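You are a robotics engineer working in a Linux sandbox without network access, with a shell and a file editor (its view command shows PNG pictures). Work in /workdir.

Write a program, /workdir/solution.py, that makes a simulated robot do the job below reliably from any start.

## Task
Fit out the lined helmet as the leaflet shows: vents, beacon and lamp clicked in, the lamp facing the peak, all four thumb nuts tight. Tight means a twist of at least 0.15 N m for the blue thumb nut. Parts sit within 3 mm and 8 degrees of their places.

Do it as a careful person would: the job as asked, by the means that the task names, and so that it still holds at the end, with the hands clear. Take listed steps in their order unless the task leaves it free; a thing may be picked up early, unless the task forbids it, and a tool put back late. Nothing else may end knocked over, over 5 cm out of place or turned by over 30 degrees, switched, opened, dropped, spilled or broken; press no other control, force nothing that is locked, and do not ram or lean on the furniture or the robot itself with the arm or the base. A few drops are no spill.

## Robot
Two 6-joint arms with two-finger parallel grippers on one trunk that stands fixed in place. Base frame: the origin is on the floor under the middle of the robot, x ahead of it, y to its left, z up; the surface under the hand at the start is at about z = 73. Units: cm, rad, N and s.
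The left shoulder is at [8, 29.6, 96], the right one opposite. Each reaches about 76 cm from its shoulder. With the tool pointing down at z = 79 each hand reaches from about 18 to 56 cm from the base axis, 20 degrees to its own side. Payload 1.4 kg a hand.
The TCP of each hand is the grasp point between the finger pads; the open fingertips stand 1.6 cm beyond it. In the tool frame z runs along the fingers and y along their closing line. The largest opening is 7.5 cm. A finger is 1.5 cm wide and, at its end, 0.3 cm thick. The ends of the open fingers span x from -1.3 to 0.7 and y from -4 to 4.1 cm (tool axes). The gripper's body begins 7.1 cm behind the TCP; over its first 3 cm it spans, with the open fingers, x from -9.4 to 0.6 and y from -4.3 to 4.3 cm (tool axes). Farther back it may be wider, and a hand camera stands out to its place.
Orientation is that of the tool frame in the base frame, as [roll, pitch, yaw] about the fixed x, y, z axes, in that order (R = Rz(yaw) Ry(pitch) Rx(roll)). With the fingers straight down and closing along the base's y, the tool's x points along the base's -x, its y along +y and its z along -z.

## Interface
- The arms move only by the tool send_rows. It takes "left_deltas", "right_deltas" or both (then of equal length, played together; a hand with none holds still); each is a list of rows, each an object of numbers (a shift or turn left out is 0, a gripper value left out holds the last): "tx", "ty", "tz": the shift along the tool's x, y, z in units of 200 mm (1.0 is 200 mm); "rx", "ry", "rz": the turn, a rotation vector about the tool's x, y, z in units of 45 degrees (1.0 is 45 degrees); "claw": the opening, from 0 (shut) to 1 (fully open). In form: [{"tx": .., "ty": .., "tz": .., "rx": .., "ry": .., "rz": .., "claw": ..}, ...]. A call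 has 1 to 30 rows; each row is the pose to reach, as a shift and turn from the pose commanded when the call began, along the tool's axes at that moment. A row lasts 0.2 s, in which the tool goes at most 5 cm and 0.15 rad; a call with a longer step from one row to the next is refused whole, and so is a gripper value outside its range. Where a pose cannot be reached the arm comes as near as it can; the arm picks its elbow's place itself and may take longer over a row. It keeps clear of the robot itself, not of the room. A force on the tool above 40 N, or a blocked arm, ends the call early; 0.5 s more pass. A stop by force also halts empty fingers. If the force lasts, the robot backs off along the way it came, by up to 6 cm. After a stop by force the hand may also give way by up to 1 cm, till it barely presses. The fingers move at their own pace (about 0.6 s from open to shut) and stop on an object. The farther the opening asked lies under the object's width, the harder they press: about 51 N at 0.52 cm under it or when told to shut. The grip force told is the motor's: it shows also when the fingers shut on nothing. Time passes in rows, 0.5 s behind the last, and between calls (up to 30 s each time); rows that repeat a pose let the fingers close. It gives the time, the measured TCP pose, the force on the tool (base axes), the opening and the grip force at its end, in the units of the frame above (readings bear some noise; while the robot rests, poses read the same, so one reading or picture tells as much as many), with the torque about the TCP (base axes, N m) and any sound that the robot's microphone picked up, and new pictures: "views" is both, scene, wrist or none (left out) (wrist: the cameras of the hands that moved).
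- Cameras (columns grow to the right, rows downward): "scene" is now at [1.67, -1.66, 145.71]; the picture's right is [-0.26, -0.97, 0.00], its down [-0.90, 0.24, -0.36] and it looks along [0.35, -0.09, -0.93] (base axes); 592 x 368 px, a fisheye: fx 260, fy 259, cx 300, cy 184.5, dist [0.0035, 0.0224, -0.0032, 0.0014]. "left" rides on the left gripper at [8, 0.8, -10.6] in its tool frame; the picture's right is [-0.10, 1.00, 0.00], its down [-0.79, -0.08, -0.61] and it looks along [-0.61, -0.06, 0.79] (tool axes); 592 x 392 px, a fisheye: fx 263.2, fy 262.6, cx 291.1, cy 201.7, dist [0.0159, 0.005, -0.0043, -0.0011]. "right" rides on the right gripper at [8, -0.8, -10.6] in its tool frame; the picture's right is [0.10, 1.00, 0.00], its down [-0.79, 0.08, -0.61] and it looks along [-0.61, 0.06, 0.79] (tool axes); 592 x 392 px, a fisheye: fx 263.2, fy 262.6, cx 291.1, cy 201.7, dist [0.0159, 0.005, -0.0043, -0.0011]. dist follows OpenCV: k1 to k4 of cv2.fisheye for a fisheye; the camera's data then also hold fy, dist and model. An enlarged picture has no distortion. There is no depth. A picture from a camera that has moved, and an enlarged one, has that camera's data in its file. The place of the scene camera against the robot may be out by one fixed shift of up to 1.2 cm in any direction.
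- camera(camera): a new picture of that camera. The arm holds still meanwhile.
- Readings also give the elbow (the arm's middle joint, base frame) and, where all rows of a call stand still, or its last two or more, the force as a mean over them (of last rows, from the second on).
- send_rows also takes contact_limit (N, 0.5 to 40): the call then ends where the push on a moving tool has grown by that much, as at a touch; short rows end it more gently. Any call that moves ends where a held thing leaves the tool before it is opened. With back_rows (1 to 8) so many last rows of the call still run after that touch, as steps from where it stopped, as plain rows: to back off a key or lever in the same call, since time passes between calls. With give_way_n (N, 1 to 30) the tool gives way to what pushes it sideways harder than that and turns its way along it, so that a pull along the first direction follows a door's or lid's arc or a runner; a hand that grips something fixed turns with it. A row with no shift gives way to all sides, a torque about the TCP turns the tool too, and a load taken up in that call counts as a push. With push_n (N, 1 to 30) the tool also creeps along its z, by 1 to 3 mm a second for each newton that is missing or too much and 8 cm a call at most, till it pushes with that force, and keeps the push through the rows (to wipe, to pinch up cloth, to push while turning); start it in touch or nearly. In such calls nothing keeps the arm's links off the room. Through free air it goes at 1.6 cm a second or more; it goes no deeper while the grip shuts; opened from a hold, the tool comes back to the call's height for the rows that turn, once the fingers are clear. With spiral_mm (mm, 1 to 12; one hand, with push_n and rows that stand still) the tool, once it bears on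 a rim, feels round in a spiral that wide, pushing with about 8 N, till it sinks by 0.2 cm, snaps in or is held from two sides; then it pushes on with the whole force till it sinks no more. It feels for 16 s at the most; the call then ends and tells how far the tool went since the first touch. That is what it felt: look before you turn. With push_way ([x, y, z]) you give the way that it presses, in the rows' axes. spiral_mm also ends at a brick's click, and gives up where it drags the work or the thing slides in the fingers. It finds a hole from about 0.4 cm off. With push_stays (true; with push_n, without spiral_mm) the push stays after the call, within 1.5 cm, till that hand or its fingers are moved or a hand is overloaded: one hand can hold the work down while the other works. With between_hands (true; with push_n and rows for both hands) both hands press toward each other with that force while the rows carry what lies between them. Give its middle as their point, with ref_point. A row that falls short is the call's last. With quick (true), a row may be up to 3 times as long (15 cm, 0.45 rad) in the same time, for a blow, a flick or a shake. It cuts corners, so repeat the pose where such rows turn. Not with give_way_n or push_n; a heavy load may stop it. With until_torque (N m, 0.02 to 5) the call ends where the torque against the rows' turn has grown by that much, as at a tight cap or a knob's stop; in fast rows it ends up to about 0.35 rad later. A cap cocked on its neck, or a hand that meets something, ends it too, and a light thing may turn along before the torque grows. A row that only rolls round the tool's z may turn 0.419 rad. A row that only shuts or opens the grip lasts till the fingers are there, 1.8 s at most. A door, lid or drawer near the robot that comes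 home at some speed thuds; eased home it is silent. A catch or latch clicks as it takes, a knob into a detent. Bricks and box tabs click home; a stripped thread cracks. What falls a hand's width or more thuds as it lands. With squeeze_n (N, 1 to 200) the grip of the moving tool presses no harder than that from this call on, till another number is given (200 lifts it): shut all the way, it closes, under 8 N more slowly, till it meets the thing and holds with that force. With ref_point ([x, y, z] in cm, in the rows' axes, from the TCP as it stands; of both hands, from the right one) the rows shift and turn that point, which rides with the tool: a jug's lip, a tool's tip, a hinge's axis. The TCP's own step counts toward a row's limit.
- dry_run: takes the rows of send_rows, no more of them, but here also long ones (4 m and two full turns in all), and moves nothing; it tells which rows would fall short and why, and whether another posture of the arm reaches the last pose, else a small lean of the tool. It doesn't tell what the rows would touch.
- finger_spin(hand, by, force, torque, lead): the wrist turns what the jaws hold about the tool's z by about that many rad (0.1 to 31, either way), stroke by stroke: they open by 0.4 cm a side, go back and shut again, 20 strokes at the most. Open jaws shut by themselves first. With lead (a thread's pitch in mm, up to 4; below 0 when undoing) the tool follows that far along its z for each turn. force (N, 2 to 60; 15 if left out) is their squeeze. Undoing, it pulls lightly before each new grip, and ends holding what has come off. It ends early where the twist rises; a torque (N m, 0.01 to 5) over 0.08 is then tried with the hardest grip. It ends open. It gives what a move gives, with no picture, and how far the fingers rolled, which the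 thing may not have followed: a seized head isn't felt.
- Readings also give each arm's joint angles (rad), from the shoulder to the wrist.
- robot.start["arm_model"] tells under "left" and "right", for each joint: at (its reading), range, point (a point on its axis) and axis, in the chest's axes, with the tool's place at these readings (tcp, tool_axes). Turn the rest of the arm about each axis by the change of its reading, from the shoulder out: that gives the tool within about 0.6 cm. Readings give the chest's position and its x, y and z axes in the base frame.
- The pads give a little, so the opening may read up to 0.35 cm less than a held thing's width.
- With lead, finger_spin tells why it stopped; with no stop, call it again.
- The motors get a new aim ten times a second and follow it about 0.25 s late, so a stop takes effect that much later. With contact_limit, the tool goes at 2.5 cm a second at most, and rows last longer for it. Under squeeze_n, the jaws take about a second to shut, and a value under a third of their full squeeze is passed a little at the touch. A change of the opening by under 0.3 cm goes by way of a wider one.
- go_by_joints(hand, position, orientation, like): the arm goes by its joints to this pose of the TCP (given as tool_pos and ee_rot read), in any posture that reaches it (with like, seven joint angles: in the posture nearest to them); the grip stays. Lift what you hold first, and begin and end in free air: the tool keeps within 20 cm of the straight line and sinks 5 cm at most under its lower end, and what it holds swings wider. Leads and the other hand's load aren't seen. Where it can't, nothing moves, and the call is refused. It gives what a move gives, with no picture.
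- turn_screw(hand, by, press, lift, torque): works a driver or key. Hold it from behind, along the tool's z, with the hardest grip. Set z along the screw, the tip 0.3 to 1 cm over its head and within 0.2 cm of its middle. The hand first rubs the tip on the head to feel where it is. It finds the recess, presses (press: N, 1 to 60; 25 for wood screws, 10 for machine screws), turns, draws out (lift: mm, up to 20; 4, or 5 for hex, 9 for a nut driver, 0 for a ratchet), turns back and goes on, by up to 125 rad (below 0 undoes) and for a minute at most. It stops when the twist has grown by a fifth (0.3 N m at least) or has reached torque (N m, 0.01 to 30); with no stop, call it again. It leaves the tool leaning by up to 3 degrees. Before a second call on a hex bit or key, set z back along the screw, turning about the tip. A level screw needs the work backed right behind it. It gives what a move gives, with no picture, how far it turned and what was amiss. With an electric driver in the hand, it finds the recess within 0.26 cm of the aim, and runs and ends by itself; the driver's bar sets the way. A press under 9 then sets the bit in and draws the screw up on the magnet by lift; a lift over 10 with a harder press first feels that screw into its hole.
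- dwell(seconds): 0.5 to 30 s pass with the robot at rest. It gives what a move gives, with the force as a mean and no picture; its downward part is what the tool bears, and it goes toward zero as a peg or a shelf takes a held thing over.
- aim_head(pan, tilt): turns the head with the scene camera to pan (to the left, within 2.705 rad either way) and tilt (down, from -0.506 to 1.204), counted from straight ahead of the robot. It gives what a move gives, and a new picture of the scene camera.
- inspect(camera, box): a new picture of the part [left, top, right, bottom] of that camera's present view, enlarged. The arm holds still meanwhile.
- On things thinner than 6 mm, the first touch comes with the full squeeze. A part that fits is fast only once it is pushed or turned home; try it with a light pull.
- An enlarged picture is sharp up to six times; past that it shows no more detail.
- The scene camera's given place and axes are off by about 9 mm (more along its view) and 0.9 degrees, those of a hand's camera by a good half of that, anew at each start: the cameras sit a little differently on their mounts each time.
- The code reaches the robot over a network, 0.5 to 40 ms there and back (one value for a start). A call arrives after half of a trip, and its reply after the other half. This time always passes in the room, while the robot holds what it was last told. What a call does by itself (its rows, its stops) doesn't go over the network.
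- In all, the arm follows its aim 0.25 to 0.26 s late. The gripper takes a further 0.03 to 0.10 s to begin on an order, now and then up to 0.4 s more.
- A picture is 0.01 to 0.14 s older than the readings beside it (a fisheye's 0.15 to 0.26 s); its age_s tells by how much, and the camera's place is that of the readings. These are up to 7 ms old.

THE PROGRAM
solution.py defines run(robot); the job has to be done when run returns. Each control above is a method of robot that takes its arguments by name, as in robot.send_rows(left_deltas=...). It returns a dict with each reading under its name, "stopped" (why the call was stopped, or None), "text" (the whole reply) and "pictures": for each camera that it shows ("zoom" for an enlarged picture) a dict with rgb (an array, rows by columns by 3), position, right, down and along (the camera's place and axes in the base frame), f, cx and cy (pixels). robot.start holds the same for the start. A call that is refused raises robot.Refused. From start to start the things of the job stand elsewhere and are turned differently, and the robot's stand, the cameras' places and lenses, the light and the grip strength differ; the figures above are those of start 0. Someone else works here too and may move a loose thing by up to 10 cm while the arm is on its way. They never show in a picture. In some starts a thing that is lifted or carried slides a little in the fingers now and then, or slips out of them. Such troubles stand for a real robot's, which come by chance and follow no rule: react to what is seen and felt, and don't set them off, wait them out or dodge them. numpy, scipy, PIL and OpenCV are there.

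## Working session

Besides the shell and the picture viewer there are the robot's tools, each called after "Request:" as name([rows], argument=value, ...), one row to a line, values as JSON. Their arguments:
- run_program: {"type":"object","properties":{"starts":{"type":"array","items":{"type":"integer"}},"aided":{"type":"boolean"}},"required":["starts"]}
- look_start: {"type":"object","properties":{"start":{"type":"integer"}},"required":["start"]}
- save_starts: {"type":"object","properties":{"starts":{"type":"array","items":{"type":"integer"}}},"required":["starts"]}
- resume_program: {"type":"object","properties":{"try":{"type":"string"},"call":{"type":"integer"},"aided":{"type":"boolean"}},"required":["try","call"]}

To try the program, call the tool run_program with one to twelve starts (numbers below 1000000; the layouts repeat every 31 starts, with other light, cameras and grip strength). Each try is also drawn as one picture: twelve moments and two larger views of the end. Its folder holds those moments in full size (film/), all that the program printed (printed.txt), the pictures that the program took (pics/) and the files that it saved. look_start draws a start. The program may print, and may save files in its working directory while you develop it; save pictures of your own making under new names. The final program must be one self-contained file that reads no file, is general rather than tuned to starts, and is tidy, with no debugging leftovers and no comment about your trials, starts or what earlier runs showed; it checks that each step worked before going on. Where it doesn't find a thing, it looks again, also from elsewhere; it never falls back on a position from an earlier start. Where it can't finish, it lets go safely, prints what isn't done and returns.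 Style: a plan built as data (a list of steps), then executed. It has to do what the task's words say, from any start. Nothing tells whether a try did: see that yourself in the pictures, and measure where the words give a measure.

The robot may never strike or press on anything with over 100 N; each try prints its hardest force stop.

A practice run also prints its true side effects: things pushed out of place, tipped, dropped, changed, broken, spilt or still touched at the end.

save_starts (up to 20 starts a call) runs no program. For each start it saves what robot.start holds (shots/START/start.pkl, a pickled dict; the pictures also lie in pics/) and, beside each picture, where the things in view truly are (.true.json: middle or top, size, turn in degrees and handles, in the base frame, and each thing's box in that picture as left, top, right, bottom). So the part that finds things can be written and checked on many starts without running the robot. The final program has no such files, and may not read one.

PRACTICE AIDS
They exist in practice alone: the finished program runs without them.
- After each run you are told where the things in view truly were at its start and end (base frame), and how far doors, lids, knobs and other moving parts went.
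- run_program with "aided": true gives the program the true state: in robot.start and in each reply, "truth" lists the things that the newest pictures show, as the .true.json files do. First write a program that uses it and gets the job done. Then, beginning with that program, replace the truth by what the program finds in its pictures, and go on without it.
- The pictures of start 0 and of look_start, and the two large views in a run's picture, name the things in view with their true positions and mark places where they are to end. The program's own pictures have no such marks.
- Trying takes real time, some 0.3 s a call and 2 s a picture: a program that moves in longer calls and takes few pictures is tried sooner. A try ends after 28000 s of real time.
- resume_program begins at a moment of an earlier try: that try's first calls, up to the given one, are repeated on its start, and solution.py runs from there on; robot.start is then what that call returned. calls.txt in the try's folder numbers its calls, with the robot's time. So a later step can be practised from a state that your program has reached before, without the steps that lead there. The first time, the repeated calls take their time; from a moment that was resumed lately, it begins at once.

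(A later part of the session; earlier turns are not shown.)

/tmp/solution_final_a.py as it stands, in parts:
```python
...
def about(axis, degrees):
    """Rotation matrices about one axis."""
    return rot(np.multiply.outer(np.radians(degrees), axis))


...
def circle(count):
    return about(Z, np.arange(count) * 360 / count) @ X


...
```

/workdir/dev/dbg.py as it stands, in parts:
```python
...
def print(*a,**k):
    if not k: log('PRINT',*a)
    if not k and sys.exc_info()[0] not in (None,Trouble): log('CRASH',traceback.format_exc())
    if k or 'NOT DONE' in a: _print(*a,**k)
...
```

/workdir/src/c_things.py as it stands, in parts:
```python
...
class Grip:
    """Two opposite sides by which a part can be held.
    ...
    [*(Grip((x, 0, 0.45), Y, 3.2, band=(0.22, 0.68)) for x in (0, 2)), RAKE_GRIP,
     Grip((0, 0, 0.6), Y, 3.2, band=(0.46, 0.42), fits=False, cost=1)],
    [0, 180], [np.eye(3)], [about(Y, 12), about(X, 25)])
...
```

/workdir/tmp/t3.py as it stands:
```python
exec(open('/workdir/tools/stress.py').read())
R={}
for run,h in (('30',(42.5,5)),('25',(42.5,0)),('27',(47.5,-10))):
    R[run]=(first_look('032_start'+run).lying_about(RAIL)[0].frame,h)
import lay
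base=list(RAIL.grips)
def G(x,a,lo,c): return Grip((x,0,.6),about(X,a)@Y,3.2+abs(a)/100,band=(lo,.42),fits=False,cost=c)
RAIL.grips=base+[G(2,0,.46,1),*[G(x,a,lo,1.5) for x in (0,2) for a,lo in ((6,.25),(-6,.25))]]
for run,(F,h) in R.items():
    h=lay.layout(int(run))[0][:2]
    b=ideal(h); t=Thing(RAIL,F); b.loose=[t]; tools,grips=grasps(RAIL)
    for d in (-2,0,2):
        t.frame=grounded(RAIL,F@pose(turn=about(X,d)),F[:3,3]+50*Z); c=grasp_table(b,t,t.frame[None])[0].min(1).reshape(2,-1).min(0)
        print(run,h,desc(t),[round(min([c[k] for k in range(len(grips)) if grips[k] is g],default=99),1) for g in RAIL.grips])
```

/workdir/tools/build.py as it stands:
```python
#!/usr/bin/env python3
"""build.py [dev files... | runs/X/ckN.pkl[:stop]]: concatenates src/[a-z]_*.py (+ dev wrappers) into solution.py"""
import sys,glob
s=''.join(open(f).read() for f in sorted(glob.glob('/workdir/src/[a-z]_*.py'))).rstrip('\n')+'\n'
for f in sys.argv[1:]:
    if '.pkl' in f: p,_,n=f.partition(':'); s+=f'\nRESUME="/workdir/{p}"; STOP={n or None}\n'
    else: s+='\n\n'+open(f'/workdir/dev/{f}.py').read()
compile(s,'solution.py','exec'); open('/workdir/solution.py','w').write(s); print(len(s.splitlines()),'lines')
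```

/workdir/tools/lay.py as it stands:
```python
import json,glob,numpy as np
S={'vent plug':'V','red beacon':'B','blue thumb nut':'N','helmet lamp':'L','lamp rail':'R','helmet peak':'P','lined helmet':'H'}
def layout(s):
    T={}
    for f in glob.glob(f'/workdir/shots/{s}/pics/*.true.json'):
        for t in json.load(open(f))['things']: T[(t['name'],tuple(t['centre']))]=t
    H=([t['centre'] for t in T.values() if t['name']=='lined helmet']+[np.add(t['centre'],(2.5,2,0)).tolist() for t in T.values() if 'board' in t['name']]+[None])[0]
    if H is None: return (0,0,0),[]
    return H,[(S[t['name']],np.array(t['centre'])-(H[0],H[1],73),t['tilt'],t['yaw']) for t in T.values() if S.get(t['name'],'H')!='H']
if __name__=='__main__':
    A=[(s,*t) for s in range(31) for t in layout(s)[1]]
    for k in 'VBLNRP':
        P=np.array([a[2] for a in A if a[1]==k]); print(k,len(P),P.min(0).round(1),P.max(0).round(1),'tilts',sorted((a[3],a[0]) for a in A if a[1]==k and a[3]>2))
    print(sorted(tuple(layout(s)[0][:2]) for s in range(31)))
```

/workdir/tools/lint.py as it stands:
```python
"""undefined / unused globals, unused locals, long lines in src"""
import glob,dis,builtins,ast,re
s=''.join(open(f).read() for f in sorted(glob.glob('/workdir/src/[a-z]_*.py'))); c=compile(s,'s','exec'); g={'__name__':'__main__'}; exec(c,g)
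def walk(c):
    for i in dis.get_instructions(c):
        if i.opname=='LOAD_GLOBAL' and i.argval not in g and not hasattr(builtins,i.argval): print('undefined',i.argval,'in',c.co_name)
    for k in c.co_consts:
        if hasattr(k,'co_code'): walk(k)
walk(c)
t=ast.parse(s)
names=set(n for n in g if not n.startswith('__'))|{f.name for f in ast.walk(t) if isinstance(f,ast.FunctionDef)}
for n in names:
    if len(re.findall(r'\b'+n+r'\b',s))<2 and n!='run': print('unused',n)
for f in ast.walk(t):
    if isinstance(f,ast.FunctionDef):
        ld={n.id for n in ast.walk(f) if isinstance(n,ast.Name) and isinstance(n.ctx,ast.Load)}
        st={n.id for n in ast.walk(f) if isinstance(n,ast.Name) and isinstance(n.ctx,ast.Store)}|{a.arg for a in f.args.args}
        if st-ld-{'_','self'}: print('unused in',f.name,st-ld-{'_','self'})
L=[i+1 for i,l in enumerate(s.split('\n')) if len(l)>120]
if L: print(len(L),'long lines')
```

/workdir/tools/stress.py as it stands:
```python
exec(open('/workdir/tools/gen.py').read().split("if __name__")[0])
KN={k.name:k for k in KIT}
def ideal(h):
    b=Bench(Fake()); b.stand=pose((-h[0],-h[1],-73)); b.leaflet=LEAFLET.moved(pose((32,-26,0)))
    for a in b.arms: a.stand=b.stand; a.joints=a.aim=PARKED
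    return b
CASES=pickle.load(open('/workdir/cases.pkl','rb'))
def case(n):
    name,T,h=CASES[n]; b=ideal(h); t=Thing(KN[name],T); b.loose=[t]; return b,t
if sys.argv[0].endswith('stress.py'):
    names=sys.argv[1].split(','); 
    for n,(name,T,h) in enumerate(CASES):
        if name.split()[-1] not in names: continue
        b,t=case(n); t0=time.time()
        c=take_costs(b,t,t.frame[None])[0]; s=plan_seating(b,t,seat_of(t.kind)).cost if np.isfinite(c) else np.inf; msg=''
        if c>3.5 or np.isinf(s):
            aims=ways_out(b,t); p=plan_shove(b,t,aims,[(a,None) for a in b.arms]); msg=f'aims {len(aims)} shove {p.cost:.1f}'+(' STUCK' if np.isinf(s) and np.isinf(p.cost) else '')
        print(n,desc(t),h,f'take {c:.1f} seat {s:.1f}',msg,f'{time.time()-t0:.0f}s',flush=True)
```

```bash
cd /workdir && export OMP_NUM_THREADS=1 && python3 - <<'EOF'
import sys; sys.path.insert(0,'tools'); from ed import sub
sub('c',("""     Grip((0, 0, 0.6), Y, 3.2, band=(0.46, 0.42), fits=False, cost=1)],""","""     *(Grip((x, 0, 0.6), about(X, slant) @ Y, 3.25, band=(low, 0.42), fits=False, cost=1 + (x + slant) / 8)
       for x in (0, 2) for slant, low in ((0, 0.46), (6, 0.27), (12, 0.22)))],"""))
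sub('tmp/t3.py',(("RAIL.grips=base+","for run,(F,h)"),""))
EOF
python3 tmp/t3.py; python3 tools/build.py && python3 tools/lint.py; python3 tools/build.py dbg
```

```text
30 [42.5, 5.0] rail [-18.15 -19.83   1.4 ] tilt 23 yaw -84 [inf, inf, inf, inf, 3.8, 3.2, inf, 4.8, 3.8]
30 [42.5, 5.0] rail [-18.17 -19.83   1.36] tilt 25 yaw -84 [inf, inf, inf, inf, 5.1, 3.6, inf, 6.1, 4.2]
30 [42.5, 5.0] rail [-18.18 -19.83   1.37] tilt 27 yaw -84 [inf, inf, inf, inf, inf, 4.0, inf, inf, 4.7]
25 [42.5, 0.0] rail [  1.46 -41.23   1.18] tilt 22 yaw 0 [1.9, 1.9, 3.9, 2.3, 2.7, inf, 2.6, 3.0, inf]
25 [42.5, 0.0] rail [  1.46 -41.25   1.14] tilt 24 yaw 0 [inf, inf, inf, 2.8, 3.1, inf, 3.0, 3.4, inf]
25 [42.5, 0.0] rail [  1.46 -41.26   1.15] tilt 26 yaw 0 [inf, inf, inf, 3.1, 3.4, 3.7, 3.3, 3.7, 4.0]
27 [47.5, -10.0] rail [-18.9  -29.4    1.15] tilt 25 yaw 90 [inf, inf, inf, 2.9, 3.2, 3.6, 3.0, 3.5, 4.0]
27 [47.5, -10.0] rail [-18.89 -29.4    1.15] tilt 23 yaw 90 [inf, 2.0, 4.0, 2.5, 2.8, inf, 2.7, 3.2, inf]
27 [47.5, -10.0] rail [-18.87 -29.4    1.2 ] tilt 21 yaw 90 [1.6, 1.6, 3.5, 2.1, 2.6, inf, 2.2, 2.9, inf]
2347 lines
2515 lines
```

```bash
cd /workdir && python3 - <<'EOF'
import sys; sys.path.insert(0,'tools'); from ed import sub
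sub('j',("thing.middle + 3 * circle(4)","thing.middle + max(thing.kind.radius, 3) * circle(4)"))
EOF
python3 tools/build.py dbg; python3 -c "print([s%31 for s in (488,490,491,492,495,486,467,468,519,521,522,526)])"
```

```text
2515 lines
[23, 25, 26, 27, 30, 21, 2, 3, 23, 25, 26, 30]
```

Request:
run_program(starts=[488,490,491,492,495,486,467,468,519,521,522,526])

```text
start 488: the program ran to its end; ended at 1907 s after 1180 calls; force stops 0; side effects: none; picture: runs/044_start488/film.png
truly, at the start (base frame, cm): lamp rail middle [42.1, -8.8, 74.6], turned 6.0 degrees; helmet peak middle [47.5, -18.2, 75.7], turned -90.0 degrees; vent plug middle [28.0, 36.8, 75.1], turned -99.0 degrees; vent plug middle [58.3, 31.5, 73.9], turned 98.0 degrees; vent plug middle [47.9, 28.7, 75.1], turned 140.0 degrees; vent plug middle [33.5, 29.8, 75.1], turned -130.0 degrees; red beacon middle [39.9, 29.0, 75.9], turned -42.0 degrees; blue thumb nut middle [23.9, 7.7, 73.7], turned -156.0 degrees; blue thumb nut middle [27.5, -25.5, 74.9], turned -116.0 degrees; blue thumb nut middle [36.9, -18.7, 74.9], turned 51.0 degrees; blue thumb nut middle [38.8, -31.3, 74.1], turned 7.0 degrees; helmet lamp middle [44.5, 49.5, 74.9], turned 166.0 degrees; lined helmet middle [42.5, 10.0, 81.9], turned -90.0 degrees; helmet kit board middle [40.0, 8.0, 74.4], turned -90.0 degrees
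truly, at the end (base frame, cm): lamp rail middle [42.2, 10.3, 88.2], turned -93.0 degrees; helmet peak middle [41.5, -2.3, 87.5], turned -93.0 degrees; vent plug middle [36.8, 7.8, 87.3], turned 150.0 degrees; vent plug middle [37.1, 13.8, 87.4], turned 117.0 degrees; vent plug middle [47.2, 7.3, 87.3], turned 89.0 degrees; vent plug middle [47.5, 13.3, 87.4], turned 151.0 degrees; red beacon middle [42.7, 19.7, 88.1], turned 7.0 degrees; blue thumb nut middle [42.4, 14.6, 89.4], turned -57.0 degrees; blue thumb nut middle [41.9, 6.2, 89.4], turned 166.0 degrees; blue thumb nut middle [45.4, 1.2, 87.9], turned -50.0 degrees; blue thumb nut middle [37.9, 1.6, 87.9], turned 0.0 degrees; helmet lamp middle [42.1, 10.2, 89.8], turned -93.0 degrees; lined helmet middle [42.1, 10.4, 81.9], turned -93.0 degrees; helmet kit board middle [40.0, 8.0, 74.4], turned -90.0 degrees

start 490: the program did not end by itself; ended at 30100 s after 15539 calls; force stops 0; side effects: none; picture: runs/044_start490/film.png
truly, at the start (base frame, cm): lamp rail middle [44.0, -41.3, 74.1], turned 0.0 degrees; helmet peak middle [26.5, -42.2, 75.2], turned 173.0 degrees; vent plug middle [22.9, 16.2, 73.9], turned -169.0 degrees; vent plug middle [59.0, 21.6, 73.9], turned 62.0 degrees; vent plug middle [57.8, 11.2, 73.9], turned 127.0 degrees; vent plug middle [40.1, 21.6, 75.3], turned -122.0 degrees; red beacon middle [26.3, 2.2, 75.9], turned -162.0 degrees; blue thumb nut middle [44.1, -27.0, 74.9], turned 20.0 degrees; blue thumb nut middle [45.5, -21.4, 74.9], turned -77.0 degrees; blue thumb nut middle [23.4, -29.8, 73.7], turned 90.0 degrees; blue thumb nut middle [50.5, -20.1, 74.9], turned 143.0 degrees; helmet lamp middle [57.9, 1.4, 74.9], turned -96.0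 degrees; lined helmet middle [42.5, 0.0, 81.9], turned -90.0 degrees; helmet kit board middle [40.0, -2.0, 74.4], turned -90.0 degrees
truly, at the end (base frame, cm): lamp rail middle [42.5, -0.2, 88.2], turned 88.0 degrees; helmet peak middle [41.8, -12.9, 87.5], turned -93.0 degrees; vent plug middle [37.3, 3.2, 87.4], turned 1.0 degrees; vent plug middle [47.7, 2.7, 87.3], turned 44.0 degrees; vent plug middle [47.5, -3.3, 87.3], turned 107.0 degrees; vent plug middle [37.1, -2.8, 87.4], turned 130.0 degrees; red beacon middle [42.8, 9.1, 88.1], turned -82.0 degrees; blue thumb nut middle [45.8, -9.4, 87.9], turned -99.0 degrees; blue thumb nut middle [42.6, 4.0, 89.4], turned -175.0 degrees; blue thumb nut middle [38.2, -9.1, 87.9], turned -10.0 degrees; blue thumb nut middle [42.2, -4.4, 89.4], turned 72.0 degrees; helmet lamp middle [56.6, 3.8, 74.9], turned -90.0 degrees; lined helmet middle [42.4, -0.2, 81.9], turned -93.0 degrees; helmet kit board middle [40.0, -2.0, 74.4], turned -90.0 degrees; helmet leaflet middle [70.1, -32.3, 86.3], turned -89.0 degrees

start 491: the program ran to its end; ended at 2002 s after 1332 calls; force stops 0; side effects: none; picture: runs/044_start491/film.png
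truly, at the start (base frame, cm): lamp rail middle [27.4, -4.3, 73.4], turned 90.0 degrees; helmet peak middle [42.0, -28.5, 75.7], turned 153.0 degrees; vent plug middle [50.9, 24.7, 75.1], turned 21.0 degrees; vent plug middle [28.5, 12.5, 74.3], turned 114.0 degrees; vent plug middle [42.6, 44.3, 73.9], turned 160.0 degrees; vent plug middle [64.2, 14.6, 73.9], turned -65.0 degrees; red beacon middle [64.2, 21.5, 74.4], turned -29.0 degrees; blue thumb nut middle [52.1, -37.9, 73.7], turned 91.0 degrees; blue thumb nut middle [33.4, -9.4, 74.9], turned -65.0 degrees; blue thumb nut middle [31.5, -25.4, 74.9], turned -180.0 degrees; blue thumb nut middle [29.4, -38.8, 73.7], turned -158.0 degrees; helmet lamp middle [64.7, 32.7, 74.7], turned 122.0 degrees; lined helmet middle [47.5, 5.0, 81.9], turned -90.0 degrees; helmet kit board middle [45.0, 3.0, 74.4], turned -90.0 degrees
truly, at the end (base frame, cm): lamp rail middle [47.5, 4.6, 88.2], turned 90.0 degrees; helmet peak middle [47.5, -8.1, 87.5], turned -89.0 degrees; vent plug middle [52.6, 1.8, 87.4], turned 76.0 degrees; vent plug middle [42.2, 1.8, 87.4], turned 176.0 degrees; vent plug middle [42.2, 7.8, 87.4], turned 34.0 degrees; vent plug middle [52.6, 7.8, 87.4], turned -20.0 degrees; red beacon middle [47.4, 14.0, 88.1], turned -145.0 degrees; blue thumb nut middle [43.7, -4.4, 87.9], turned -107.0 degrees; blue thumb nut middle [47.4, 8.8, 89.4], turned 155.0 degrees; blue thumb nut middle [47.4, 0.4, 89.4], turned 81.0 degrees; blue thumb nut middle [51.3, -4.4, 87.9], turned -76.0 degrees; helmet lamp middle [47.5, 4.4, 89.8], turned -90.0 degrees

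start 492: the program ran to its end; ended at 1828 s after 1193 calls; force stops 0; side effects: none; picture: runs/044_start492/film.png
truly, at the start (base frame, cm): lamp rail middle [28.7, -39.4, 74.1], turned -90.0 degrees; helmet peak middle [46.5, -44.5, 75.7], turned -101.0 degrees; vent plug middle [41.2, 29.3, 73.9], turned 66.0 degrees; vent plug middle [28.9, 4.8, 74.2], turned -55.0 degrees; vent plug middle [30.3, 17.1, 75.1], turned -156.0 degrees; red beacon middle [34.7, 27.9, 74.7], turned -93.0 degrees; blue thumb nut middle [27.7, -22.1, 73.7], turned 139.0 degrees; blue thumb nut middle [26.7, -10.8, 73.7], turned -40.0 degrees; blue thumb nut middle [41.3, -33.9, 74.9], turned -165.0 degrees; blue thumb nut middle [31.3, -16.9, 74.9], turned 95.0 degrees; helmet lamp middle [64.3, 12.2, 74.9], turned 105.0 degrees; lined helmet middle [47.5, -10.0, 81.9], turned -90.0 degrees; helmet kit board middle [45.0, -12.0, 74.4], turned -90.0 degrees
truly, at the end (base frame, cm): lamp rail middle [47.5, -10.2, 88.2], turned 88.0 degrees; helmet peak middle [47.2, -22.8, 87.5], turned -92.0 degrees; vent plug middle [42.4, -6.8, 87.4], turned -4.0 degrees; vent plug middle [42.2, -12.8, 87.3], turned -40.0 degrees; vent plug middle [52.7, -7.1, 87.4], turned 160.0 degrees; vent plug middle [52.6, -13.1, 87.4], turned -166.0 degrees; red beacon middle [47.7, -0.8, 88.1], turned -31.0 degrees; blue thumb nut middle [51.0, -19.3, 87.9], turned 46.0 degrees; blue thumb nut middle [47.6, -6.0, 89.4], turned -92.0 degrees; blue thumb nut middle [43.4, -19.1, 87.9], turned 42.0 degrees; blue thumb nut middle [47.4, -14.4, 89.4], turned 96.0 degrees; helmet lamp middle [47.5, -10.3, 89.8], turned -92.0 degrees; lined helmet middle [47.5, -10.2, 81.9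], turned -92.0 degrees

start 495: the program ran to its end; ended at 1773 s after 1135 calls; force stops 0; side effects: none; picture: runs/044_start495/film.png
truly, at the start (base frame, cm): lamp rail middle [24.3, -14.8, 74.4], turned 96.0 degrees; helmet peak middle [47.5, -23.2, 75.7], turned -90.0 degrees; vent plug middle [46.0, 42.1, 74.2], turned -140.0 degrees; vent plug middle [51.3, 45.2, 73.9], turned 14.0 degrees; vent plug middle [36.5, 43.2, 73.9], turned 126.0 degrees; vent plug middle [26.7, 5.4, 75.1], turned 117.0 degrees; red beacon middle [26.8, 16.3, 75.9], turned -158.0 degrees; blue thumb nut middle [29.2, 0.8, 74.9], turned 176.0 degrees; blue thumb nut middle [42.6, -12.4, 74.9], turned 39.0 degrees; blue thumb nut middle [49.1, -32.4, 74.9], turned -147.0 degrees; blue thumb nut middle [47.4, -13.5, 74.9], turned -74.0 degrees; helmet lamp middle [28.0, 29.5, 75.9], turned 117.0 degrees; lined helmet middle [42.5, 5.0, 81.9], turned -90.0 degrees; helmet kit board middle [40.0, 3.0, 74.4], turned -90.0 degrees
truly, at the end (base frame, cm): lamp rail middle [42.2, 4.8, 88.2], turned 90.0 degrees; helmet peak middle [42.3, -7.9, 87.5], turned -90.0 degrees; vent plug middle [37.0, 2.0, 87.4], turned 175.0 degrees; vent plug middle [37.0, 8.0, 87.4], turned -157.0 degrees; vent plug middle [47.4, 8.0, 87.3], turned 46.0 degrees; vent plug middle [47.4, 2.0, 87.3], turned -147.0 degrees; red beacon middle [42.2, 14.2, 88.1], turned -62.0 degrees; blue thumb nut middle [46.0, -4.2, 87.9], turned 56.0 degrees; blue thumb nut middle [42.2, 9.0, 89.4], turned -60.0 degrees; blue thumb nut middle [38.4, -4.2, 87.9], turned 137.0 degrees; blue thumb nut middle [42.2, 0.6, 89.4], turned -147.0 degrees; helmet lamp middle [42.2, 4.6, 89.8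], turned -90.0 degrees; lined helmet middle [42.2, 4.8, 81.9], turned -90.0 degrees

start 486: the program ran to its end; ended at 2125 s after 1404 calls; force stops 0; side effects: none; picture: runs/044_start486/film.png
truly, at the start (base frame, cm): lamp rail middle [46.0, -32.0, 74.6], turned -147.0 degrees; helmet peak middle [58.7, -38.9, 75.7], turned 177.0 degrees; vent plug middle [48.9, 25.0, 75.1], turned 144.0 degrees; vent plug middle [62.3, 33.9, 73.9], turned 78.0 degrees; vent plug middle [40.5, 35.7, 73.9], turned 139.0 degrees; vent plug middle [55.2, 32.2, 74.2], turned -12.0 degrees; red beacon middle [37.0, 13.0, 75.9], turned 17.0 degrees; blue thumb nut middle [32.8, -24.9, 74.1], turned 89.0 degrees; blue thumb nut middle [46.2, -24.4, 74.9], turned 93.0 degrees; blue thumb nut middle [36.4, -36.0, 74.9], turned -113.0 degrees; blue thumb nut middle [43.8, -42.8, 74.9], turned 21.0 degrees; helmet lamp middle [39.6, 22.4, 76.1], turned 71.0 degrees; lined helmet middle [52.5, -5.0, 81.9], turned -90.0 degrees; helmet kit board middle [50.0, -7.0, 74.4], turned -90.0 degrees
truly, at the end (base frame, cm): lamp rail middle [52.4, -5.3, 88.2], turned 90.0 degrees; helmet peak middle [52.5, -17.9, 87.5], turned -90.0 degrees; vent plug middle [57.6, -8.0, 87.4], turned 50.0 degrees; vent plug middle [57.6, -2.0, 87.4], turned 5.0 degrees; vent plug middle [47.2, -2.1, 87.4], turned -138.0 degrees; vent plug middle [47.2, -8.1, 87.4], turned -89.0 degrees; red beacon middle [52.4, 4.2, 88.1], turned -48.0 degrees; blue thumb nut middle [48.6, -14.3, 87.9], turned 163.0 degrees; blue thumb nut middle [52.4, -1.0, 89.4], turned 126.0 degrees; blue thumb nut middle [52.4, -9.4, 89.4], turned 138.0 degrees; blue thumb nut middle [56.2,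 -14.2, 87.9], turned -61.0 degrees; helmet lamp middle [52.4, -5.4, 89.8], turned -90.0 degrees

start 467: the program ran to its end; ended at 1886 s after 1242 calls; force stops 0; side effects: none; picture: runs/044_start467/film.png
truly, at the start (base frame, cm): lamp rail middle [37.6, -44.9, 74.6], turned -116.0 degrees; helmet peak middle [49.8, -38.1, 75.7], turned -178.0 degrees; vent plug middle [54.7, 32.7, 73.9], turned 73.0 degrees; vent plug middle [64.4, 16.9, 73.9], turned -62.0 degrees; vent plug middle [63.8, 28.8, 73.9], turned 148.0 degrees; red beacon middle [34.4, 20.6, 75.6], turned 91.0 degrees; blue thumb nut middle [26.4, -36.7, 73.7], turned 54.0 degrees; blue thumb nut middle [31.6, -24.6, 74.9], turned -90.0 degrees; blue thumb nut middle [31.4, -15.7, 74.9], turned 13.0 degrees; helmet lamp middle [31.6, 7.1, 76.1], turned 8.0 degrees; lined helmet middle [47.5, -5.0, 81.9], turned -90.0 degrees; helmet kit board middle [45.0, -7.0, 74.4], turned -90.0 degrees
truly, at the end (base frame, cm): lamp rail middle [47.3, -5.2, 88.2], turned -91.0 degrees; helmet peak middle [47.2, -17.9, 87.5], turned -90.0 degrees; vent plug middle [52.5, -2.1, 87.3], turned -19.0 degrees; vent plug middle [52.5, -8.1, 87.4], turned 104.0 degrees; vent plug middle [42.1, -8.0, 87.4], turned -121.0 degrees; vent plug middle [42.1, -2.0, 87.3], turned 138.0 degrees; red beacon middle [47.4, 4.2, 88.1], turned 133.0 degrees; blue thumb nut middle [43.4, -14.2, 87.9], turned -123.0 degrees; blue thumb nut middle [47.3, -1.0, 89.4], turned 125.0 degrees; blue thumb nut middle [51.0, -14.3, 87.9], turned 177.0 degrees; blue thumb nut middle [47.2, -9.4, 89.4], turned -98.0 degrees; helmet lamp middle [47.3, -5.4, 89.8], turned -91.0 degrees; lined helmet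 middle [47.3, -5.2, 81.9], turned -91.0 degrees

start 468: the program ran to its end; ended at 7261 s after 2554 calls; force stops 0; side effects: none; picture: runs/044_start468/film.png
truly, at the start (base frame, cm): lamp rail middle [33.4, -15.1, 74.6], turned 94.0 degrees; helmet peak middle [52.5, -28.2, 75.7], turned -90.0 degrees; vent plug middle [34.1, 26.7, 75.1], turned -142.0 degrees; vent plug middle [26.6, 3.7, 73.9], turned 11.0 degrees; vent plug middle [37.2, 20.7, 75.3], turned -51.0 degrees; red beacon middle [35.7, 37.5, 74.7], turned 142.0 degrees; blue thumb nut middle [28.1, -2.4, 73.7], turned 131.0 degrees; blue thumb nut middle [26.6, -33.2, 73.7], turned -111.0 degrees; blue thumb nut middle [43.6, -41.2, 74.1], turned -18.0 degrees; helmet lamp middle [30.0, 21.5, 76.1], turned -171.0 degrees; lined helmet middle [47.5, 0.0, 81.9], turned -90.0 degrees; helmet kit board middle [45.0, -2.0, 74.4], turned -90.0 degrees; helmet leaflet middle [83.5, -19.3, 86.3], turned -105.0 degrees
truly, at the end (base frame, cm): lamp rail middle [47.5, 0.0, 88.2], turned 90.0 degrees; helmet peak middle [47.5, -12.8, 87.2], turned -90.0 degrees; vent plug middle [42.3, -2.8, 87.4], turned -155.0 degrees; vent plug middle [52.7, 3.2, 87.3], turned 152.0 degrees; vent plug middle [42.3, 3.2, 87.4], turned -43.0 degrees; vent plug middle [52.7, -2.8, 87.4], turned 124.0 degrees; red beacon middle [47.4, 9.4, 88.1], turned 69.0 degrees; blue thumb nut middle [61.2, 11.8, 73.7], turned -144.0 degrees; blue thumb nut middle [28.1, -2.4, 73.7], turned 131.0 degrees; blue thumb nut middle [26.6, -33.2, 73.7], turned -111.0 degrees; blue thumb nut middle [43.6, -41.2, 74.1], turned -18.0 degrees; helmet lamp middle [47.5, -0.2, 89.8], turned -89.0 degrees
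NOT DONE screw the rail's rear thumb nut tight
NOT DONE screw the rail's front thumb nut tight
NOT DONE screw the peak's far thumb nut tight
NOT DONE screw the peak's near thumb nut tight

start 519: the program ran to its end; ended at 2121 s after 1271 calls; force stops 0; side effects: none; picture: runs/044_start519/film.png
truly, at the start (base frame, cm): lamp rail middle [42.1, -8.8, 74.6], turned 6.0 degrees; helmet peak middle [47.5, -18.2, 75.7], turned -90.0 degrees; vent plug middle [28.0, 36.8, 75.1], turned -99.0 degrees; vent plug middle [58.3, 31.5, 73.9], turned 98.0 degrees; vent plug middle [47.9, 28.7, 75.1], turned 140.0 degrees; vent plug middle [33.5, 29.8, 75.1], turned -130.0 degrees; red beacon middle [39.9, 29.0, 75.9], turned -42.0 degrees; blue thumb nut middle [23.9, 7.7, 73.7], turned -156.0 degrees; blue thumb nut middle [27.5, -25.5, 74.9], turned -116.0 degrees; blue thumb nut middle [36.9, -18.7, 74.9], turned 51.0 degrees; blue thumb nut middle [38.8, -31.3, 74.1], turned 6.0 degrees; helmet lamp middle [44.5, 49.5, 74.9], turned 166.0 degrees; lined helmet middle [42.5, 10.0, 81.9], turned -90.0 degrees; helmet kit board middle [40.0, 8.0, 74.4], turned -90.0 degrees
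truly, at the end (base frame, cm): lamp rail middle [42.3, 10.5, 88.2], turned -94.0 degrees; helmet peak middle [41.5, -2.2, 87.5], turned -93.0 degrees; vent plug middle [36.8, 8.0, 87.3], turned 112.0 degrees; vent plug middle [37.2, 14.0, 87.4], turned 49.0 degrees; vent plug middle [47.2, 7.3, 87.3], turned 80.0 degrees; vent plug middle [47.6, 13.3, 87.4], turned 152.0 degrees; red beacon middle [42.8, 19.8, 88.1], turned -45.0 degrees; blue thumb nut middle [42.5, 14.6, 89.4], turned 177.0 degrees; blue thumb nut middle [41.9, 6.3, 89.4], turned 151.0 degrees; blue thumb nut middle [45.4, 1.2, 87.9], turned -56.0 degrees; blue thumb nut middle [37.8, 1.7, 87.9], turned -44.0 degrees; helmet lamp middle [42.3, 10.3, 89.8], turned -94.0 degrees; lined helmet middle [42.2, 10.5, 81.9], turned -94.0 degrees; helmet kit board middle [40.0, 8.0, 74.4], turned -90.0 degrees

start 521: the program ran to its end; ended at 1850 s after 1186 calls; force stops 0; side effects: none; picture: runs/044_start521/film.png
truly, at the start (base frame, cm): lamp rail middle [44.0, -41.3, 74.1], turned 0.0 degrees; helmet peak middle [26.5, -42.2, 75.2], turned 173.0 degrees; vent plug middle [22.9, 16.2, 73.9], turned -169.0 degrees; vent plug middle [59.0, 21.6, 73.9], turned 62.0 degrees; vent plug middle [40.1, 21.7, 75.3], turned -122.0 degrees; red beacon middle [26.3, 2.2, 75.9], turned -162.0 degrees; blue thumb nut middle [44.1, -27.0, 74.9], turned 20.0 degrees; blue thumb nut middle [45.5, -21.4, 74.9], turned -77.0 degrees; blue thumb nut middle [23.4, -29.8, 73.7], turned 90.0 degrees; blue thumb nut middle [50.5, -20.1, 74.9], turned 143.0 degrees; helmet lamp middle [57.9, 1.4, 74.9], turned -96.0 degrees; lined helmet middle [42.5, 0.0, 81.9], turned -90.0 degrees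; helmet kit board middle [40.0, -2.0, 74.4], turned -90.0 degrees
truly, at the end (base frame, cm): lamp rail middle [42.6, -0.1, 88.2], turned 89.0 degrees; helmet peak middle [42.5, -12.8, 87.5], turned -91.0 degrees; vent plug middle [37.4, -2.8, 87.4], turned 163.0 degrees; vent plug middle [47.8, -3.0, 87.3], turned -17.0 degrees; vent plug middle [47.9, 3.0, 87.3], turned 150.0 degrees; vent plug middle [37.5, 3.2, 87.4], turned -27.0 degrees; red beacon middle [42.8, 9.3, 88.1], turned 24.0 degrees; blue thumb nut middle [46.3, -9.2, 87.9], turned -14.0 degrees; blue thumb nut middle [42.5, -4.3, 89.4], turned -127.0 degrees; blue thumb nut middle [38.7, -9.0, 87.9], turned 5.0 degrees; blue thumb nut middle [42.7, 4.1, 89.4], turned 168.0 degrees; helmet lamp middle [42.6, -0.3, 89.8], turned -91.0 degrees

start 522: the program ran to its end; ended at 2006 s after 1308 calls; force stops 0; side effects: none; picture: runs/044_start522/film.png
truly, at the start (base frame, cm): lamp rail middle [27.4, -4.3, 73.4], turned 90.0 degrees; helmet peak middle [42.0, -28.5, 75.7], turned 153.0 degrees; vent plug middle [50.9, 24.7, 75.1], turned 21.0 degrees; vent plug middle [28.5, 12.5, 74.3], turned 114.0 degrees; vent plug middle [42.6, 44.3, 73.9], turned 160.0 degrees; red beacon middle [64.2, 21.5, 74.4], turned -29.0 degrees; blue thumb nut middle [52.1, -37.9, 73.7], turned 91.0 degrees; blue thumb nut middle [33.4, -9.4, 74.9], turned -65.0 degrees; blue thumb nut middle [31.5, -25.4, 74.9], turned -180.0 degrees; blue thumb nut middle [29.4, -38.8, 73.7], turned -158.0 degrees; helmet lamp middle [64.7, 32.7, 74.7], turned 122.0 degrees; lined helmet middle [47.5, 5.0, 81.9], turned -90.0 degrees; helmet kit board middle [45.0, 3.0, 74.4], turned -90.0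 degrees
truly, at the end (base frame, cm): lamp rail middle [47.5, 4.7, 88.2], turned 90.0 degrees; helmet peak middle [47.5, -8.0, 87.5], turned -90.0 degrees; vent plug middle [52.7, 1.9, 87.4], turned 69.0 degrees; vent plug middle [42.3, 1.9, 87.4], turned -133.0 degrees; vent plug middle [42.3, 7.9, 87.4], turned 69.0 degrees; vent plug middle [52.7, 7.9, 87.3], turned -65.0 degrees; red beacon middle [47.5, 14.1, 88.1], turned -147.0 degrees; blue thumb nut middle [43.7, -4.3, 87.9], turned -84.0 degrees; blue thumb nut middle [47.5, 8.9, 89.4], turned -117.0 degrees; blue thumb nut middle [47.5, 0.5, 89.4], turned -94.0 degrees; blue thumb nut middle [51.3, -4.3, 87.9], turned -108.0 degrees; helmet lamp middle [47.5, 4.5, 89.8], turned -90.0 degrees

start 526: the program ran to its end; ended at 1195 s after 793 calls; force stops 0; side effects: none; picture: runs/044_start526/film.png
truly, at the start (base frame, cm): lamp rail middle [24.3, -14.8, 74.4], turned 96.0 degrees; helmet peak middle [47.5, -23.2, 75.7], turned -90.0 degrees; vent plug middle [46.0, 42.1, 74.2], turned -140.0 degrees; vent plug middle [51.3, 45.2, 73.9], turned 14.0 degrees; vent plug middle [36.5, 43.2, 73.9], turned 126.0 degrees; vent plug middle [26.7, 5.4, 75.1], turned 117.0 degrees; red beacon middle [26.8, 16.3, 75.9], turned -158.0 degrees; blue thumb nut middle [29.2, 0.8, 74.9], turned 176.0 degrees; blue thumb nut middle [42.6, -12.4, 74.9], turned 39.0 degrees; blue thumb nut middle [49.1, -32.4, 74.9], turned -147.0 degrees; blue thumb nut middle [47.4, -13.5, 74.9], turned -74.0 degrees; helmet lamp middle [28.0, 29.5, 75.9], turned 117.0 degrees; lined helmet middle [42.5, 5.0, 81.9], turned -90.0 degrees; helmet kit board middle [40.0, 3.0, 74.4], turned -90.0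 degrees
truly, at the end (base frame, cm): lamp rail middle [24.4, -14.8, 74.3], turned 91.0 degrees; helmet peak middle [42.6, -8.1, 87.5], turned -89.0 degrees; vent plug middle [37.2, 1.6, 87.4], turned 176.0 degrees; vent plug middle [37.1, 7.7, 87.3], turned -56.0 degrees; vent plug middle [47.5, 7.8, 87.3], turned 48.0 degrees; vent plug middle [47.6, 1.8, 87.3], turned -145.0 degrees; red beacon middle [42.2, 13.9, 88.1], turned -33.0 degrees; blue thumb nut middle [29.2, 0.8, 74.9], turned 176.0 degrees; blue thumb nut middle [38.7, -4.5, 87.9], turned -119.0 degrees; blue thumb nut middle [49.1, -32.4, 74.9], turned -147.0 degrees; blue thumb nut middle [46.3, -4.4, 87.9], turned -95.0 degrees; helmet lamp middle [28.0, 29.5, 75.9], turned 117.0 degrees; lined helmet middle [42.3, 4.5, 81.9], turned -89.0 degrees
NOT DONE lay the rail on its studs
```

```bash
cd /workdir && python3 tools/build.py && python3 tools/lint.py; for r in 490 468 526; do echo "== $r"; grep -E "PRINT|CRASH" runs/044_start$r/log.txt | cut -d']' -f2- | sort | uniq -c | sort -rn | head -4 | cut -c1-150; done; grep -E "SHOVE\?|PLAN.*lamp" runs/044_start490/log.txt | grep lamp | head -14 | cut -c1-230; echo; grep -E "SHOVE\?|PLAN.*nut" runs/044_start468/log.txt | grep nut | head -16 | cut -c1-230; echo; grep -E "SHOVE\?|PLAN|PRINT" runs/044_start526/log.txt | grep rail | head -10 | cut -c1-230
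```

```text
2347 lines
== 490
      3  PRINT click in the lamp, facing the peak: no hand can take the lamp
== 468
      5  PRINT screw the peak's far thumb nut tight: no hand can take the thumb nut
      4  PRINT screw the rail's rear thumb nut tight: the fingers missed the thumb nut
      4  PRINT screw the rail's front thumb nut tight: no hand can take the thumb nut
      4  PRINT screw the peak's near thumb nut tight: no hand can take the thumb nut
== 526
      8  PRINT clear the hands: the left arm was stopped: out of reach
      5  PRINT lay the rail on its studs: the left arm was stopped: out of reach
      1  PRINT NOT DONE lay the rail on its studs
[1081 t1641 c93] PLAN lamp [15.24  1.31  1.95] tilt 5 yaw -96 left w3.4 cost 5.8 pitch 50->50 REST lamp [10.   40.    1.89] tilt 0 yaw 0
[1086 t1653 c95] PLAN none lamp [15.28  1.31  1.88] tilt 0 yaw -96
[1086 t1653 c98] SHOVE? lamp [15.28  1.31  1.88] tilt 0 yaw -96 [('l', False), ('r', False)] [ 0.   14.    1.84] [ 7.   12.12  1.99] left [-0. -3.  0.] z [ 0.11 -0.73 -0.67] cost 1.3
[1086 t1653 c100] SHOVE? lamp [15.28  1.31  1.88] tilt 0 yaw -96 [('l', False), ('r', False)] [ 0.   14.    1.84] [ 7.   12.12  1.99] left [-0. -3.  0.] z [ 0.12 -0.74 -0.67] cost 1.3
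[1103 t1685 c112] SHOVE? lamp [14.87 -1.51  1.9 ] tilt 0 yaw -109 [('l', False), ('r', False)] [ 1.73 -1.    0.69] [ 1.6  -2.77  0.71] left [-0. -3.  0.] z [ 0.03 -0.71 -0.7 ] cost 3.0
[1120 t1721 c124] SHOVE? lamp [14.38 -4.32  1.9 ] tilt 0 yaw -114 [('l', False), ('r', False)] [ 1.73 -1.    0.49] [2.   0.   0.53] right [-0. -3.  0.] z [ 0.    0.78 -0.63] cost 5.5
[1138 t1764 c137] SHOVE? lamp [14.39 -7.07  1.96] tilt 26 yaw -114 [('l', False), ('r', False)] [1.73 1.   0.48] [1.   0.   0.49] right [-0.37 -0.65  0.  ] z [ 0.27  0.62 -0.73] cost 3.8
[1155 t1798 c148] SHOVE? lamp [14.36 -7.25  1.93] tilt 32 yaw -120 [('l', False), ('r', False)] [1.   0.   0.45] [ 0.87 -0.5   0.46] right [-0.37  0.65  0.  ] z [ 0.39  0.41 -0.82] cost 3.4
[1172 t1834 c162] SHOVE? lamp [14.4  -6.7   1.93] tilt 31 yaw -112 [('l', False), ('r', False)] [1.73 1.   0.49] [1.   0.   0.51] right [0. 1. 0.] z [ 0.2   0.03 -0.98] cost 1.6
[1190 t1872 c178] SHOVE? lamp [14.37 -5.93  1.92] tilt 33 yaw -109 [('l', False), ('r', False)] [1.73 1.   0.51] [1.   0.   0.54] right [0. 3. 0.] z [ 0.16  0.7  -0.7 ] cost 2.9
[1195 t1895 c190] SHOVE? lamp [14.37 -6.7   1.85] tilt 33 yaw -109 [('l', False), ('r', False)] [1.   0.   0.52] [1.73 1.   0.54] right [0. 1. 0.] z [ 0.17  0.04 -0.98] cost 1.3
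[1200 t1915 c200] SHOVE? lamp [14.34 -5.85  1.93] tilt 30 yaw -110 [('l', False), ('r', False)] [1.73 1.   0.51] [1.   0.   0.53] right [0. 3. 0.] z [ 0.15  0.7  -0.7 ] cost 2.9
[1217 t1955 c205] SHOVE? lamp [14.21 -3.55  1.91] tilt 33 yaw -93 [('l', False), ('r', False)] [0.   1.   2.01] [10.   17.32  2.81] right [0. 1. 0.] z [ 0.14  0.72 -0.68] cost 0.8
[1234 t1981 c210] PLAN none lamp [14.14 -3.02  1.91] tilt 33 yaw -91

[123 t187 c46] SHOVE? thumb nut [14.56 -0.98  0.94] tilt 18 yaw 19 [('l', False), ('r', False)] [ 2.4  -4.16  1.93] [ -0.   -10.     2.04] right [0.  0.9 0. ] z [ 0.11  0.77 -0.63] cost 6.1
[123 t187 c49] SHOVE? thumb nut [14.56 -0.98  0.94] tilt 18 yaw 19 [('l', True)] [ 2.4  -4.16  1.93] [ -0.   -10.     2.04] left [0. 5. 0.] z [ 0.07 -0.88 -0.47] cost 1.4
[123 t187 c52] SHOVE? thumb nut [14.56 -0.98  0.94] tilt 18 yaw 19 [('l', True)] [ 2.4  -4.16  1.93] [ -0.   -10.     2.04] left [-0. -5.  0.] z [ 0.08 -0.85 -0.53] cost 1.2
[123 t187 c55] SHOVE? thumb nut [14.56 -0.98  0.94] tilt 18 yaw 19 [('r', True)] [ 2.4  -4.16  1.93] [ -0.   -10.     2.04] right [-0. -5.  0.] z [ 0.1   0.79 -0.6 ] cost 1.1
[123 t187 c58] SHOVE? thumb nut [14.56 -0.98  0.94] tilt 18 yaw 19 [('r', True)] [ 2.4  -4.16  1.93] [ -0.   -10.     2.04] right [-0. -5.  0.] z [ 0.12  0.8  -0.59] cost 1.0
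[169 t264 c68] SHOVE? thumb nut [14.56 -0.98  0.94] tilt 18 yaw 19 [('r', True)] [ 2.4  -4.16  1.93] [ -0.   -10.     2.04] right [0. 5. 0.] z [ 0.16  0.73 -0.66] cost 0.8
[174 t275 c76] SHOVE? thumb nut [14.43 -0.29  0.77] tilt 0 yaw 18 [('r', True)] [3.5  6.06 2.  ] [ 0.  14.   2.3] right [0. 5. 0.] z [ 0.17  0.7  -0.69] cost 1.3
[179 t287 c81] SHOVE? thumb nut [14.5  -0.72  0.89] tilt 0 yaw 18 [('r', True)] [3.5  6.06 2.08] [ 0.   14.    2.31] right [0. 5. 0.] z [ 0.15  0.73 -0.67] cost 0.9
[196 t319 c91] SHOVE? thumb nut [14.29  4.09  0.84] tilt 0 yaw 18 [('r', True)] [2.4  4.16 1.33] [1.73 1.   1.65] right [2.4  4.16 0.  ] z [ 0.21  0.73 -0.65] cost 3.3
[215 t353 c104] SHOVE? thumb nut [13.95  6.16  0.82] tilt 1 yaw 1 [('r', True)] [1.6  2.77 1.08] [2.77 1.6  1.23] right [0.75 1.3  0.  ] z [ 0.07  0.88 -0.47] cost 5.4
[221 t375 c116] SHOVE? thumb nut [13.75  6.54  0.75] tilt 0 yaw 1 [('r', True)] [1.6  2.77 1.09] [2.77 1.6  1.14] right [0.  1.5 0. ] z [ 0.04  0.93 -0.37] cost 6.0
[238 t410 c127] SHOVE? thumb nut [13.97  8.06  0.75] tilt 0 yaw 1 [('r', True)] [1.73 1.   0.89] [2.   0.   0.94] right [0.  1.5 0. ] z [ 0.11  0.81 -0.57] cost 6.7
[244 t424 c136] SHOVE? thumb nut [13.63  8.12  0.75] tilt 0 yaw 1 [('r', True)] [1.73 1.   0.95] [1.6  2.77 0.99] right [0.  1.5 0. ] z [ 0.17  0.71 -0.69] cost 7.2
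[262 t463 c147] SHOVE? thumb nut [13.66  9.38  0.79] tilt 0 yaw 1 [('r', True)] [1.73 1.   0.85] [2.   0.   0.88] right [0.  1.5 0. ] z [ 0.14  0.8  -0.59] cost 9.8
[279 t495 c157] SHOVE? thumb nut [13.71  9.63  0.8 ] tilt 0 yaw 1 [('r', True)] [1.73 1.   0.85] [2.   0.   0.87] cost inf
[561 t870 c203] PLAN thumb nut [13.71  9.63  0.8 ] tilt 0 yaw 1 left w2.2 cost 7.2 pitch 30->-18 REST thumb nut [-7.5  15.    2.25] tilt 48 yaw 101

[373 t560 c88] PLAN rail [-18.25 -19.81   1.56] tilt 20 yaw -85 left w3.2 cost 0.9 pitch 24->20 seat rail [ 0.   -0.   15.25] tilt 0 yaw -90
[390 t578 c89] PRINT lay the rail on its studs: the left arm was stopped: out of reach
[392 t580 c89] PRINT lay the rail on its studs: the left arm was stopped: out of reach
[394 t582 c89] PRINT lay the rail on its studs: the left arm was stopped: out of reach
[396 t583 c89] PRINT lay the rail on its studs: the left arm was stopped: out of reach
[398 t585 c89] PRINT lay the rail on its studs: the left arm was stopped: out of reach
[398 t585 c89] PRINT NOT DONE lay the rail on its studs
```

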